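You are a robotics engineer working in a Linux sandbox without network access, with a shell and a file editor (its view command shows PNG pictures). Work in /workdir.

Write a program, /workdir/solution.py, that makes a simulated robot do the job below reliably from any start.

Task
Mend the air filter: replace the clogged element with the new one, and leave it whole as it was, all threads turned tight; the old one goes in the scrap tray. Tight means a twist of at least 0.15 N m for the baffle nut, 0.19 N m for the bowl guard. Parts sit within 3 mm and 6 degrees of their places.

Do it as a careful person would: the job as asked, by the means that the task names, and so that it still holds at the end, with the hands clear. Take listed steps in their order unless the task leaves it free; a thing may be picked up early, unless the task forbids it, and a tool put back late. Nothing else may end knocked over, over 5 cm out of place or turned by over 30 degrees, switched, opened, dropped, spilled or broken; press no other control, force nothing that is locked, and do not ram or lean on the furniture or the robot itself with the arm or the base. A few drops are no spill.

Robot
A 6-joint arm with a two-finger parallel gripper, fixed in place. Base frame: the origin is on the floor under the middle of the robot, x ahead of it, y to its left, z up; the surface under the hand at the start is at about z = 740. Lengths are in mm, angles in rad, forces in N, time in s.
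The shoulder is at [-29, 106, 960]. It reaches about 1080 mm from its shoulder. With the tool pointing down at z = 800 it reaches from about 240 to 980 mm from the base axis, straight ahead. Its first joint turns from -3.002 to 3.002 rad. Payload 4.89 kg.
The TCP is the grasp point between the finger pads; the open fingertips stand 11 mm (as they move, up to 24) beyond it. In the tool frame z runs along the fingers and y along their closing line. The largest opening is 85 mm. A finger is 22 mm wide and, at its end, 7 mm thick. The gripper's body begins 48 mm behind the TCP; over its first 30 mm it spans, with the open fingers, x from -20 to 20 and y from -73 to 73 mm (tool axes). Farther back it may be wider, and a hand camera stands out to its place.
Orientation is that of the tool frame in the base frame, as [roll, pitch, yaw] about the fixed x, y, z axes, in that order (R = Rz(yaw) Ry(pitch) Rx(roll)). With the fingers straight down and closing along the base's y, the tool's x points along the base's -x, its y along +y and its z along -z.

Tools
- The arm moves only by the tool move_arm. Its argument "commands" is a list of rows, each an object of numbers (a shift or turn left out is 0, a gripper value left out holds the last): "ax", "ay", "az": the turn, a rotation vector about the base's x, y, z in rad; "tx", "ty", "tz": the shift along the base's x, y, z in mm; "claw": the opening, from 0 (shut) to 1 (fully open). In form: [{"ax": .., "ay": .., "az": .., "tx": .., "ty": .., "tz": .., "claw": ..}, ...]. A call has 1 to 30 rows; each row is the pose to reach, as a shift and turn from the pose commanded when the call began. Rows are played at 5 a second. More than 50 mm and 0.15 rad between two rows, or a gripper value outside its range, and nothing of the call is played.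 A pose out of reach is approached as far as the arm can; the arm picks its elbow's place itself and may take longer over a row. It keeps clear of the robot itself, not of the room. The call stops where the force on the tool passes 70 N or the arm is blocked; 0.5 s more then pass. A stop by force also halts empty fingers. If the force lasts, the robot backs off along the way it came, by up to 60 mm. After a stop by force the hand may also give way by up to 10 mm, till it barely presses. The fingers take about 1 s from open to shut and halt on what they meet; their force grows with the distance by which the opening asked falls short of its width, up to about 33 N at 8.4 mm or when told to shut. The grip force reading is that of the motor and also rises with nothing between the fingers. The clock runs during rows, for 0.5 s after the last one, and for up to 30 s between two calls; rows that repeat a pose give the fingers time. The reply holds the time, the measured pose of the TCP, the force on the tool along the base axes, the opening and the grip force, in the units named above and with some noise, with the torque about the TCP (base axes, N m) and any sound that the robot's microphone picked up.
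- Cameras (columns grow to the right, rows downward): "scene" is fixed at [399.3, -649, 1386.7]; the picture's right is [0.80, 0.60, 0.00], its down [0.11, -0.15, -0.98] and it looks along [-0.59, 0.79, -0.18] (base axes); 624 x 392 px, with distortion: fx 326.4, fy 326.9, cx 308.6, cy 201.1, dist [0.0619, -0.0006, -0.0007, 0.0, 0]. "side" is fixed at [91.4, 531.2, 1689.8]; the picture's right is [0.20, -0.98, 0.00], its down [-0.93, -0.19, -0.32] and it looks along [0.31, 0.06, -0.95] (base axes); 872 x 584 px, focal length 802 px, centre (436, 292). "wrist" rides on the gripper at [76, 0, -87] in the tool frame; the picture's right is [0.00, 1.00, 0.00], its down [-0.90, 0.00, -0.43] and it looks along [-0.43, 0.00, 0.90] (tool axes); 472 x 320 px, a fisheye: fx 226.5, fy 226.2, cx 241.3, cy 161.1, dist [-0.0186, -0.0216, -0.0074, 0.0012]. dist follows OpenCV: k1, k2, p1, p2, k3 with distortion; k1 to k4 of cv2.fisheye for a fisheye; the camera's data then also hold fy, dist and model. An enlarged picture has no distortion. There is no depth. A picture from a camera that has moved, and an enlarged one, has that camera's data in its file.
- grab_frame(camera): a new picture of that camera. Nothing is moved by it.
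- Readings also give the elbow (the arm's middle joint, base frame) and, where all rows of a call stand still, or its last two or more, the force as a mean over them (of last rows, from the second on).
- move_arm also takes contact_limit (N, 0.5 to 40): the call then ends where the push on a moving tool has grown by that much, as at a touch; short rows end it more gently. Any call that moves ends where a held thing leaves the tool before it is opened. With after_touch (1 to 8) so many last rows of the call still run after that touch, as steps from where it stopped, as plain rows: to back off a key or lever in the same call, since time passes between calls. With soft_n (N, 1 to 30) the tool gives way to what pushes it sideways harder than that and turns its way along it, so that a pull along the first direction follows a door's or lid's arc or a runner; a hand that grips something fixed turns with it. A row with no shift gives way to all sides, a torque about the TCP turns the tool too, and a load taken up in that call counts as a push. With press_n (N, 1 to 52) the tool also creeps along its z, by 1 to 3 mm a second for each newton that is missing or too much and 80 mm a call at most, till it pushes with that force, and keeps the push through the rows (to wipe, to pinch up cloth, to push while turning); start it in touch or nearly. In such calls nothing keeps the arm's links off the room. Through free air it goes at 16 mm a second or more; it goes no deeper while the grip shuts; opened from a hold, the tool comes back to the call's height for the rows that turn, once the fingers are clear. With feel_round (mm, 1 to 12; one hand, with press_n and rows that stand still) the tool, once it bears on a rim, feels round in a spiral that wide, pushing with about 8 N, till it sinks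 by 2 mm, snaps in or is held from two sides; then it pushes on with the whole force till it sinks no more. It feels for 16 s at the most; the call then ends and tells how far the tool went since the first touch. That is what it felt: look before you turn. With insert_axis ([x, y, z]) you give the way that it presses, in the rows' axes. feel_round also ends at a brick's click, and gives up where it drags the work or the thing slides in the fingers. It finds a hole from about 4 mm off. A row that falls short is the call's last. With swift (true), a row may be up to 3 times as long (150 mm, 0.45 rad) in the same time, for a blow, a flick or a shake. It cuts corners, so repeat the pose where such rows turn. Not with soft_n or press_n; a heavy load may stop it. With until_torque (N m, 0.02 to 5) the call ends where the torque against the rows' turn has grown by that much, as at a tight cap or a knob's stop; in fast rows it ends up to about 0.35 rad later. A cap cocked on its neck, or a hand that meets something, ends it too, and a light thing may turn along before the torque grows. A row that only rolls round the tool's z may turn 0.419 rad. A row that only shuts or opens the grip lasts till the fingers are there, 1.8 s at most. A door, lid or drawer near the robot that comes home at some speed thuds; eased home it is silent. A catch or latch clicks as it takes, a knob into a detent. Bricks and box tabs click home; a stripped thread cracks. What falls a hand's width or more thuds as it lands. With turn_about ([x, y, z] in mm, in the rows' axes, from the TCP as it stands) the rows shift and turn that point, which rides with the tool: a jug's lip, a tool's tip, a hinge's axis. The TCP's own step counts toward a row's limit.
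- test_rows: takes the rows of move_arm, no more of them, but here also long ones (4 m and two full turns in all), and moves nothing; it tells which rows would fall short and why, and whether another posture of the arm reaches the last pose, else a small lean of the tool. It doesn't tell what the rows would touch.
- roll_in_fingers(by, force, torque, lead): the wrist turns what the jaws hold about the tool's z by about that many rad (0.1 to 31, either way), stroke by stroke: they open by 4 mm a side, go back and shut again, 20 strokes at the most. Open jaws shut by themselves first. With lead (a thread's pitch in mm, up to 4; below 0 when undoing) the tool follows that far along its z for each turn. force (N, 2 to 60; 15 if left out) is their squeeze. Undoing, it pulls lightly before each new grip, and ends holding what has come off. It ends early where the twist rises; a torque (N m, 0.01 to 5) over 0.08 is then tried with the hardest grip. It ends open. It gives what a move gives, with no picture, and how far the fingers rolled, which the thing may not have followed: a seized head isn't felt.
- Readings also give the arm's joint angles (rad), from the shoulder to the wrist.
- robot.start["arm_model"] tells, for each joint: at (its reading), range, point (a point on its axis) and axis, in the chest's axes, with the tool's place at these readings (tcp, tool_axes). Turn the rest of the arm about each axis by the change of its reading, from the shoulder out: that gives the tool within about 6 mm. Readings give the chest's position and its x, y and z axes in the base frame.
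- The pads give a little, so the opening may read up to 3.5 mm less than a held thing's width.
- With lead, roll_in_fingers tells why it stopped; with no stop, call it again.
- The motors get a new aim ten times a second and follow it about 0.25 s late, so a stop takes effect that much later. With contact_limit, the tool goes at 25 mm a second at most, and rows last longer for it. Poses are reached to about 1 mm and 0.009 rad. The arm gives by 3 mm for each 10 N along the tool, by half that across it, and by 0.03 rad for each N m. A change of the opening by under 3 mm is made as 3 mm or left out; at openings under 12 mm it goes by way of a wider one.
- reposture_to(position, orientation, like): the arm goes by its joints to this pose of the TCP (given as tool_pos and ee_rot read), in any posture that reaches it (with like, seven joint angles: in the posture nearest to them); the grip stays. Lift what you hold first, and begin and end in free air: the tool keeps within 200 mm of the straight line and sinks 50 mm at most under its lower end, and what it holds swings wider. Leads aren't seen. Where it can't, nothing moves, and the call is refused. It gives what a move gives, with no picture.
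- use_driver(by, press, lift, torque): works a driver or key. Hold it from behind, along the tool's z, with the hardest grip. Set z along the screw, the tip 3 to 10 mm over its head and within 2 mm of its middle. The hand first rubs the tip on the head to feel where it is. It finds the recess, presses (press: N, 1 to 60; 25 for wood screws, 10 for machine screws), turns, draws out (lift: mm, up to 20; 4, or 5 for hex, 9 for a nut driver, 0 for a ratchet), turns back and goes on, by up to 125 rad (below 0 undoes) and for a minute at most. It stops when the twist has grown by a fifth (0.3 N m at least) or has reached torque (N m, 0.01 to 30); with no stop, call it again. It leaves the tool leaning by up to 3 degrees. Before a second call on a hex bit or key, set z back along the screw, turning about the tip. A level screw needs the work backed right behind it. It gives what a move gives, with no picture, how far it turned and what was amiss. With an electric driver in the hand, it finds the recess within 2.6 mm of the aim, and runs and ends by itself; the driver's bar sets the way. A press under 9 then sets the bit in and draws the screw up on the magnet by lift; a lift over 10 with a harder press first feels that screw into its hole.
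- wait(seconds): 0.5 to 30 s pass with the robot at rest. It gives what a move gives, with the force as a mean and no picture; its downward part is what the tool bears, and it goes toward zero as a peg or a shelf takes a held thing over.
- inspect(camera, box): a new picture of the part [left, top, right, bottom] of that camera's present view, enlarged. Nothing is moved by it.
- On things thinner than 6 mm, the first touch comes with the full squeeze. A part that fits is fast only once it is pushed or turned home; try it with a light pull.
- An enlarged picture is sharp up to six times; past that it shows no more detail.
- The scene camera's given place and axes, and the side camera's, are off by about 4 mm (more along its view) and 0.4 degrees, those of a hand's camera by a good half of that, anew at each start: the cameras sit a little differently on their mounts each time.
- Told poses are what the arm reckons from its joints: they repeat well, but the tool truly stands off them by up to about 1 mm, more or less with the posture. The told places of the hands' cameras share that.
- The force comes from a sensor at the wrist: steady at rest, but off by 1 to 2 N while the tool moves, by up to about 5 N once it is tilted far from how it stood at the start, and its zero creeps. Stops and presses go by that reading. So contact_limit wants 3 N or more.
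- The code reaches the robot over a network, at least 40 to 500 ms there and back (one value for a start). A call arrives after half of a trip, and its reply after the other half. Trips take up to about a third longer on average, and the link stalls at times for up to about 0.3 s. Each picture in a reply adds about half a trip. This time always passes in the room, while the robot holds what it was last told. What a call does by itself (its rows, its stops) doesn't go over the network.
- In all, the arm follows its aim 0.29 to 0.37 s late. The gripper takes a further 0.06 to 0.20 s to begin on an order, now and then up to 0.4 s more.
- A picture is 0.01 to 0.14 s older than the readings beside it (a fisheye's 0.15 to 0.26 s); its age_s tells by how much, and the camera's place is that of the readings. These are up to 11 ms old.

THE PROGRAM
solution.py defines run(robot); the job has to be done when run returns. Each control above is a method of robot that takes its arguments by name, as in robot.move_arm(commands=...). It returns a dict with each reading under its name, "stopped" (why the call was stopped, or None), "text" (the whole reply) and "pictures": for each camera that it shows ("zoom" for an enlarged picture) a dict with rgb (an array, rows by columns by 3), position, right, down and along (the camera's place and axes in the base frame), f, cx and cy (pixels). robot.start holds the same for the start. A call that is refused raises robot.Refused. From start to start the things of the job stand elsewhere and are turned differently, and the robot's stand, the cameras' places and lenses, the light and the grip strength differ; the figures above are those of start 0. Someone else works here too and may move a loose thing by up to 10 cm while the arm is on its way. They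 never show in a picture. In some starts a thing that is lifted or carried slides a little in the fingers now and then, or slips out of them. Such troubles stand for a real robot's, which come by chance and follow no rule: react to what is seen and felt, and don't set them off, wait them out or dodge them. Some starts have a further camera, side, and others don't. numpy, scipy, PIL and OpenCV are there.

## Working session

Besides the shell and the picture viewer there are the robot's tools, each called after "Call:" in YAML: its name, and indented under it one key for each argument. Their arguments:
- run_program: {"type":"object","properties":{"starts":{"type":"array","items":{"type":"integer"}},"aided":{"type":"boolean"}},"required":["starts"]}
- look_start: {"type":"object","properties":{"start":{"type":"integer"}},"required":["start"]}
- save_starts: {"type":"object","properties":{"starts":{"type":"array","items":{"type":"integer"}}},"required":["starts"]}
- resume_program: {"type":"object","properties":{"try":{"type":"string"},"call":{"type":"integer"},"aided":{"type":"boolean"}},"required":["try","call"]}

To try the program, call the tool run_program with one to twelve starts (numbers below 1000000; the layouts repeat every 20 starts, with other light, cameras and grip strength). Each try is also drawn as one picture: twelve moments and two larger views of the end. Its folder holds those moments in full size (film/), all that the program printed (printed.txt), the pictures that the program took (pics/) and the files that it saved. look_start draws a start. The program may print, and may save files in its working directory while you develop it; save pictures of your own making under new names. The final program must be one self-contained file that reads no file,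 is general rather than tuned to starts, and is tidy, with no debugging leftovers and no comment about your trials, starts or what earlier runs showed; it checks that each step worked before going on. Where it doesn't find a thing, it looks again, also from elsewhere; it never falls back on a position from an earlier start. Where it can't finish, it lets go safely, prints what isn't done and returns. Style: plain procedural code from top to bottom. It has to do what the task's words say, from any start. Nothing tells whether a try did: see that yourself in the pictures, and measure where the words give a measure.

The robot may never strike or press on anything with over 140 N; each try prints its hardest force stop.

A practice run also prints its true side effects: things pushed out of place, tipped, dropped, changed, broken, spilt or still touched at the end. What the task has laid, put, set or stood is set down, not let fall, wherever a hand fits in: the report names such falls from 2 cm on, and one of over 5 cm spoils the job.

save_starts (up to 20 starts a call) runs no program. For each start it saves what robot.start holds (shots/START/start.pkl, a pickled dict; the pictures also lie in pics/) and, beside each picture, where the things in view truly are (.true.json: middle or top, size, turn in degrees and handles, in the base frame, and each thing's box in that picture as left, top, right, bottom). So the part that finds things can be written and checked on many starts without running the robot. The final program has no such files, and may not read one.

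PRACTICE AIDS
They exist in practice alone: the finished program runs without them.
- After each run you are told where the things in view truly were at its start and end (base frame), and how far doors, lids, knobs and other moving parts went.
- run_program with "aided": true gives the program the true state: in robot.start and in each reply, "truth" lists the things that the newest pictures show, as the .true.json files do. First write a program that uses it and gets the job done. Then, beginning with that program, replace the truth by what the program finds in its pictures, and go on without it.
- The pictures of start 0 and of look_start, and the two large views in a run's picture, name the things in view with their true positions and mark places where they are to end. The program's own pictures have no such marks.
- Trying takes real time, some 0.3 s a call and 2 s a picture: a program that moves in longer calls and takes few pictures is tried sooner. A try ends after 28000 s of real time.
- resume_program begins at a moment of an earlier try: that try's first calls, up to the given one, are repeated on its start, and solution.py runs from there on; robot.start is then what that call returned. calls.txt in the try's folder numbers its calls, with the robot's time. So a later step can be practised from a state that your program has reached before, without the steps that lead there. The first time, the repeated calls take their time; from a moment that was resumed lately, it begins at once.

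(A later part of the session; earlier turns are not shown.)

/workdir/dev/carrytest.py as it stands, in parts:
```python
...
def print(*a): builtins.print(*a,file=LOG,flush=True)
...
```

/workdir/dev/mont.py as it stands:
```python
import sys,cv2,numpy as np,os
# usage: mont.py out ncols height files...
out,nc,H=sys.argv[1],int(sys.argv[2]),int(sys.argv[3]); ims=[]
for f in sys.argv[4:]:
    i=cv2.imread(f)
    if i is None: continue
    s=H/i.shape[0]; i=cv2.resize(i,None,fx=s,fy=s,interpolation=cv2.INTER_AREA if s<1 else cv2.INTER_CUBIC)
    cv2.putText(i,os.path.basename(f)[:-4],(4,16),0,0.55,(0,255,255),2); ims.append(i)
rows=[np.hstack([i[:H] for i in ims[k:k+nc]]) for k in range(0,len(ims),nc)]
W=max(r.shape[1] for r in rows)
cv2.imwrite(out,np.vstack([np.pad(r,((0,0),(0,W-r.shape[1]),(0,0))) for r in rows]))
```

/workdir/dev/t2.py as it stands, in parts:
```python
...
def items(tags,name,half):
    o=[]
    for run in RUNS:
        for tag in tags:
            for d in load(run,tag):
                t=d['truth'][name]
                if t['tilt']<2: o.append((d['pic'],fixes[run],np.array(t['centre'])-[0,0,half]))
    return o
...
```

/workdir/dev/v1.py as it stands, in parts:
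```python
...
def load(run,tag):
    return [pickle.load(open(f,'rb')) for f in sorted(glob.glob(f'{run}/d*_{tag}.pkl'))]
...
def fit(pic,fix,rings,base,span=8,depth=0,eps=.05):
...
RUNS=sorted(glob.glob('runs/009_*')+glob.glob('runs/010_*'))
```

View /workdir/view/m.png

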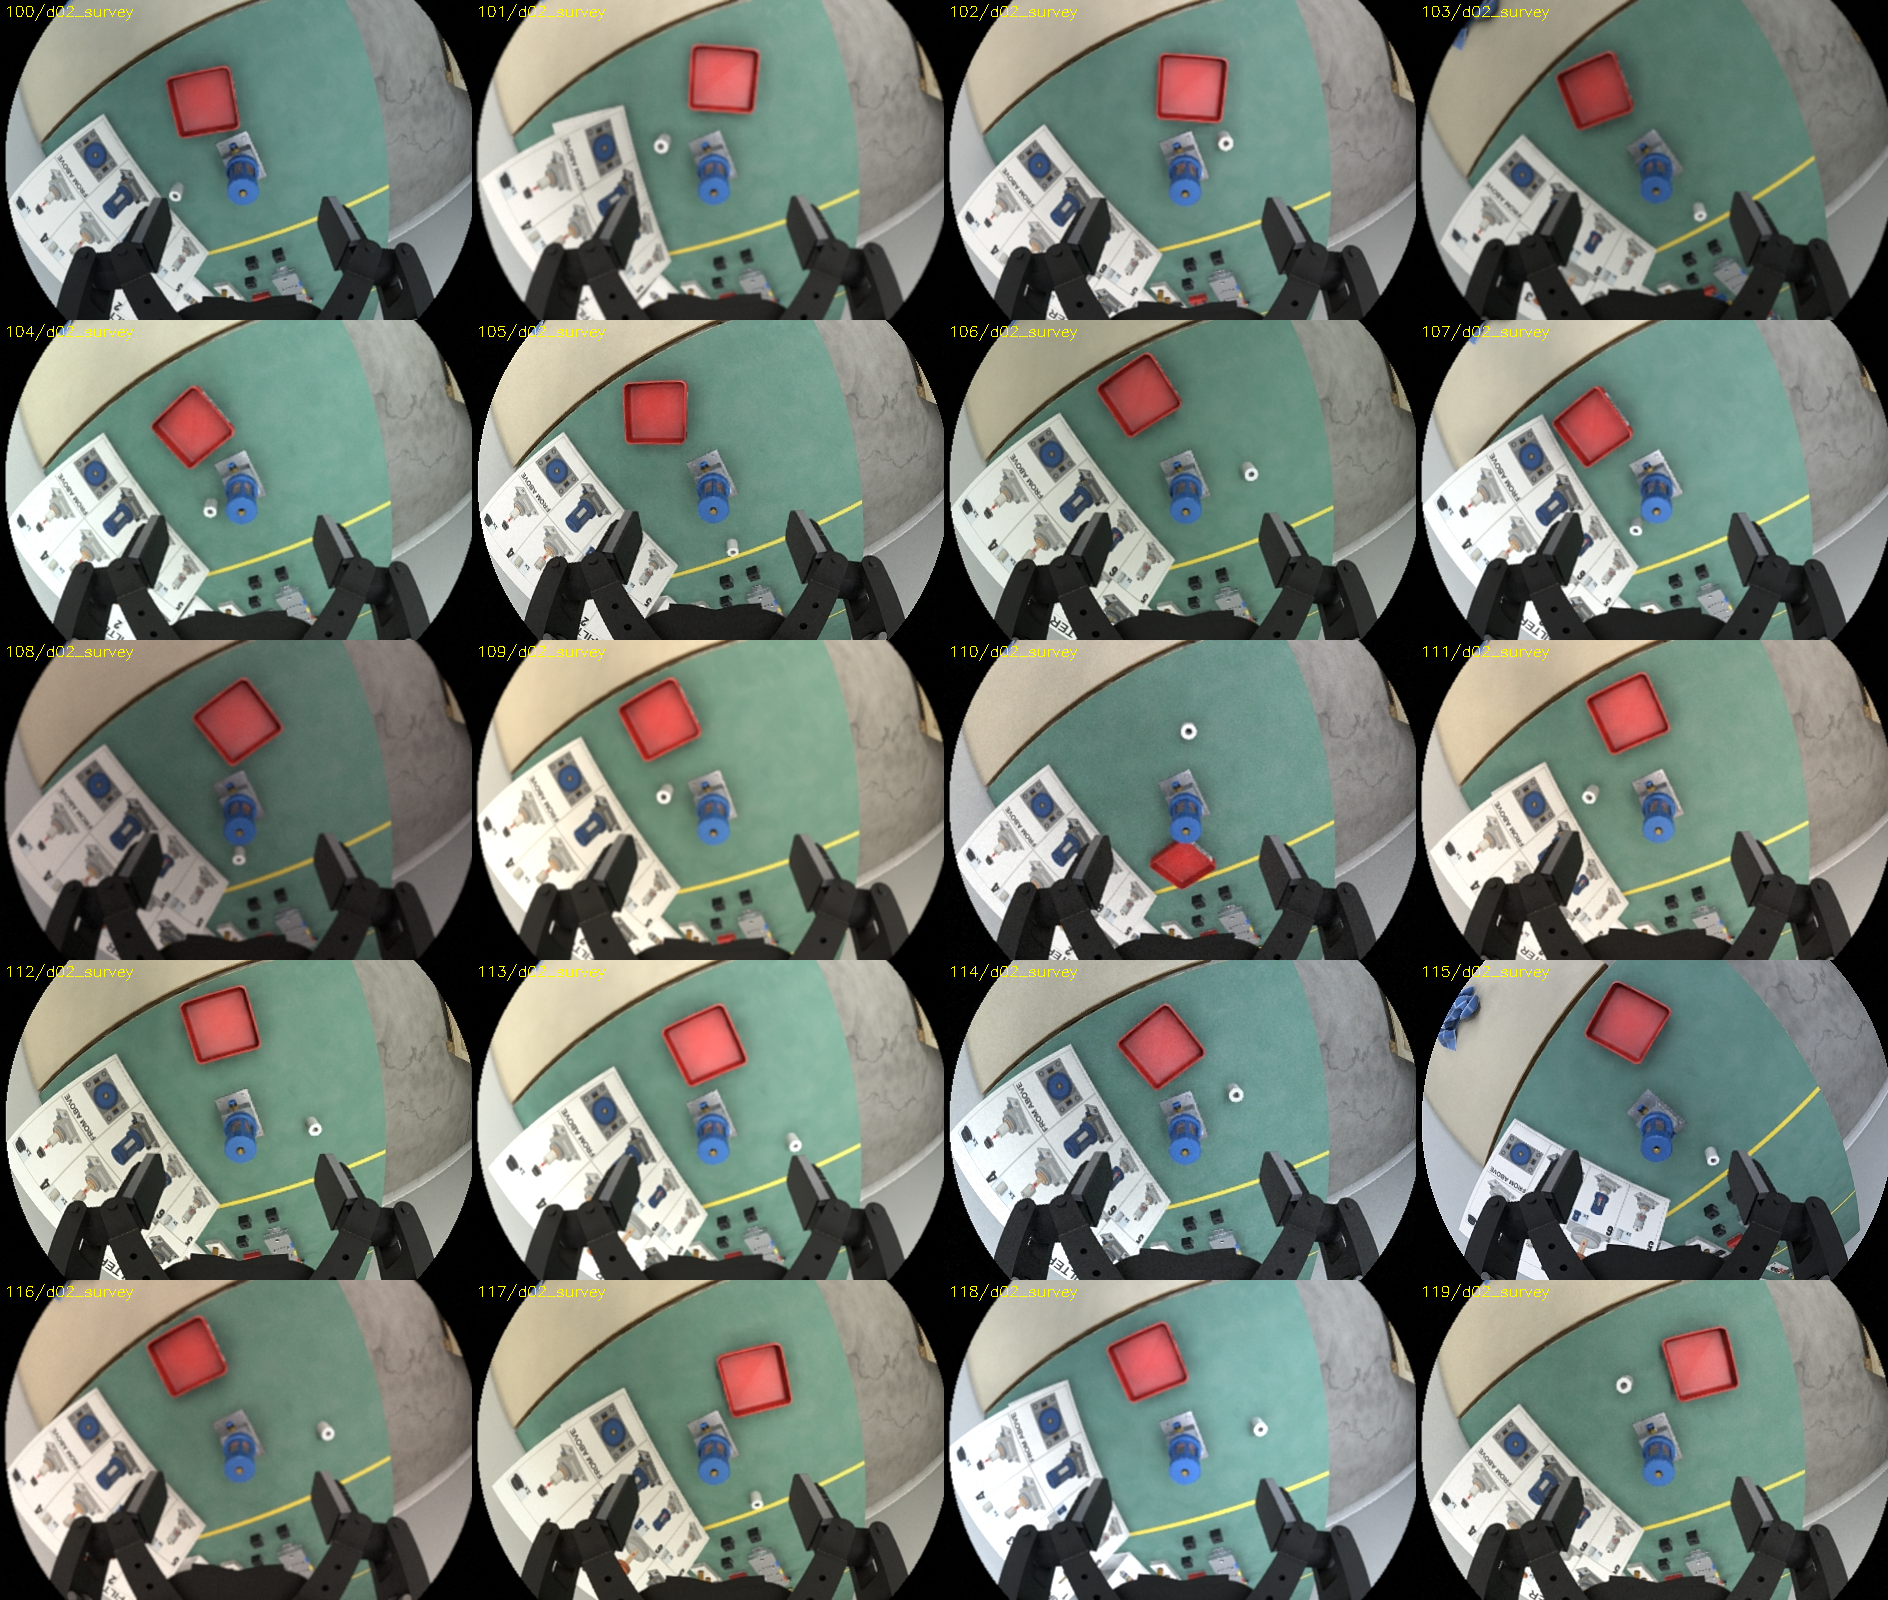

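```bash
cd /workdir; ls runs/009_start0/film | head -20; cat > dev/t5.py <<'EOF'
import sys; sys.path.insert(0,'dev')
from v1 import *
M={'guard':(778,[(24,76,100,180),(6.5,78,0,180),(28.7,1,0,65)]),
 'bowl':(784,[(19,64.6,100,180),(4.4,75,0,180),(19.2,64,0,80)]),
 'nut':(826,[(12,15.6,100,180),(4.3,16,0,180),(14.5,.2,0,65)]),
 'el':(792,[(12.5,33,100,180),(5.5,32,0,180),(12.5,.7,0,65)]),
 'ring':(784,[(15.5,8,0,130),(23.5,8,0,120)])}
fixes=pickle.load(open('dev/fixes.pkl','rb'))
for tag in ('cal','bowl_on','nut_on','old_on','stud','new_on','nut_back','bowl_back','guard_back'):
    out=[]
    for m,(z,rings) in M.items():
        S=[]
        for run in RUNS[:4]:
            d=load(run,tag)[0]; F=load(run,'cal')[0]['truth']['bowl guard']['centre'][:2]
            p,s,e=fit(d['pic'],fixes[run],rings,np.r_[F,z+3],4,6); S.append([s,e.min()])
        S=np.array(S); out.append('%s %.2f-%.2f (%.2f-%.2f)'%(m,S[:,0].min(),S[:,0].max(),S[:,1].min(),S[:,1].max()))
    print(tag.ljust(10),' | '.join(out))
EOF
python3 dev/t5.py; python3 dev/mont.py view/m.png 3 480 $(ls runs/009_start0/film/* | sed -n '2p;4p;6p;7p;9p;13p')
```

```text
00_0s.png
01_11s.png
02_24s.png
03_87s.png
04_143s.png
05_161s.png
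06_297s.png
07_377s.png
08_475s.png
09_537s.png
10_599s.png
11_709s.png
cal        guard 0.74-0.78 (0.69-0.77) | bowl 0.37-0.38 (0.05-0.09) | nut 0.33-0.35 (0.31-0.32) | el 0.23-0.26 (0.08-0.17) | ring 0.33-0.36 (0.29-0.34)
bowl_on    guard 0.31-0.35 (0.05-0.20) | bowl 0.62-0.67 (0.51-0.59) | nut 0.41-0.47 (0.31-0.41) | el 0.28-0.31 (0.17-0.18) | ring 0.57-0.61 (0.40-0.46)
nut_on     guard 0.23-0.27 (0.05-0.10) | bowl 0.23-0.25 (0.05-0.20) | nut 0.75-0.78 (0.73-0.75) | el 0.46-0.48 (0.29-0.32) | ring 0.64-0.68 (0.56-0.60)
old_on     guard 0.19-0.26 (0.02-0.06) | bowl 0.15-0.22 (0.04-0.15) | nut 0.25-0.29 (0.06-0.15) | el 0.69-0.72 (0.61-0.64) | ring 0.65-0.68 (0.56-0.60)
stud       guard 0.20-0.25 (0.04-0.09) | bowl 0.13-0.19 (0.04-0.15) | nut 0.28-0.32 (0.09-0.13) | el 0.47-0.50 (0.29-0.34) | ring 0.65-0.67 (0.60-0.63)
new_on     guard 0.20-0.26 (0.05-0.06) | bowl 0.16-0.22 (0.06-0.16) | nut 0.24-0.31 (0.08-0.14) | el 0.78-0.79 (0.60-0.66) | ring 0.62-0.64 (0.58-0.63)
nut_back   guard 0.22-0.27 (0.03-0.10) | bowl 0.24-0.28 (0.05-0.15) | nut 0.80-0.82 (0.73-0.74) | el 0.49-0.50 (0.28-0.33) | ring 0.61-0.68 (0.57-0.62)
bowl_back  guard 0.31-0.35 (0.04-0.19) | bowl 0.62-0.67 (0.52-0.59) | nut 0.50-0.52 (0.38-0.41) | el 0.30-0.33 (0.15-0.18) | ring 0.59-0.61 (0.43-0.46)
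guard_back guard 0.74-0.79 (0.69-0.77) | bowl 0.36-0.38 (0.05-0.09) | nut 0.33-0.34 (0.29-0.31) | el 0.22-0.27 (0.06-0.18) | ring 0.33-0.37 (0.27-0.34)
```

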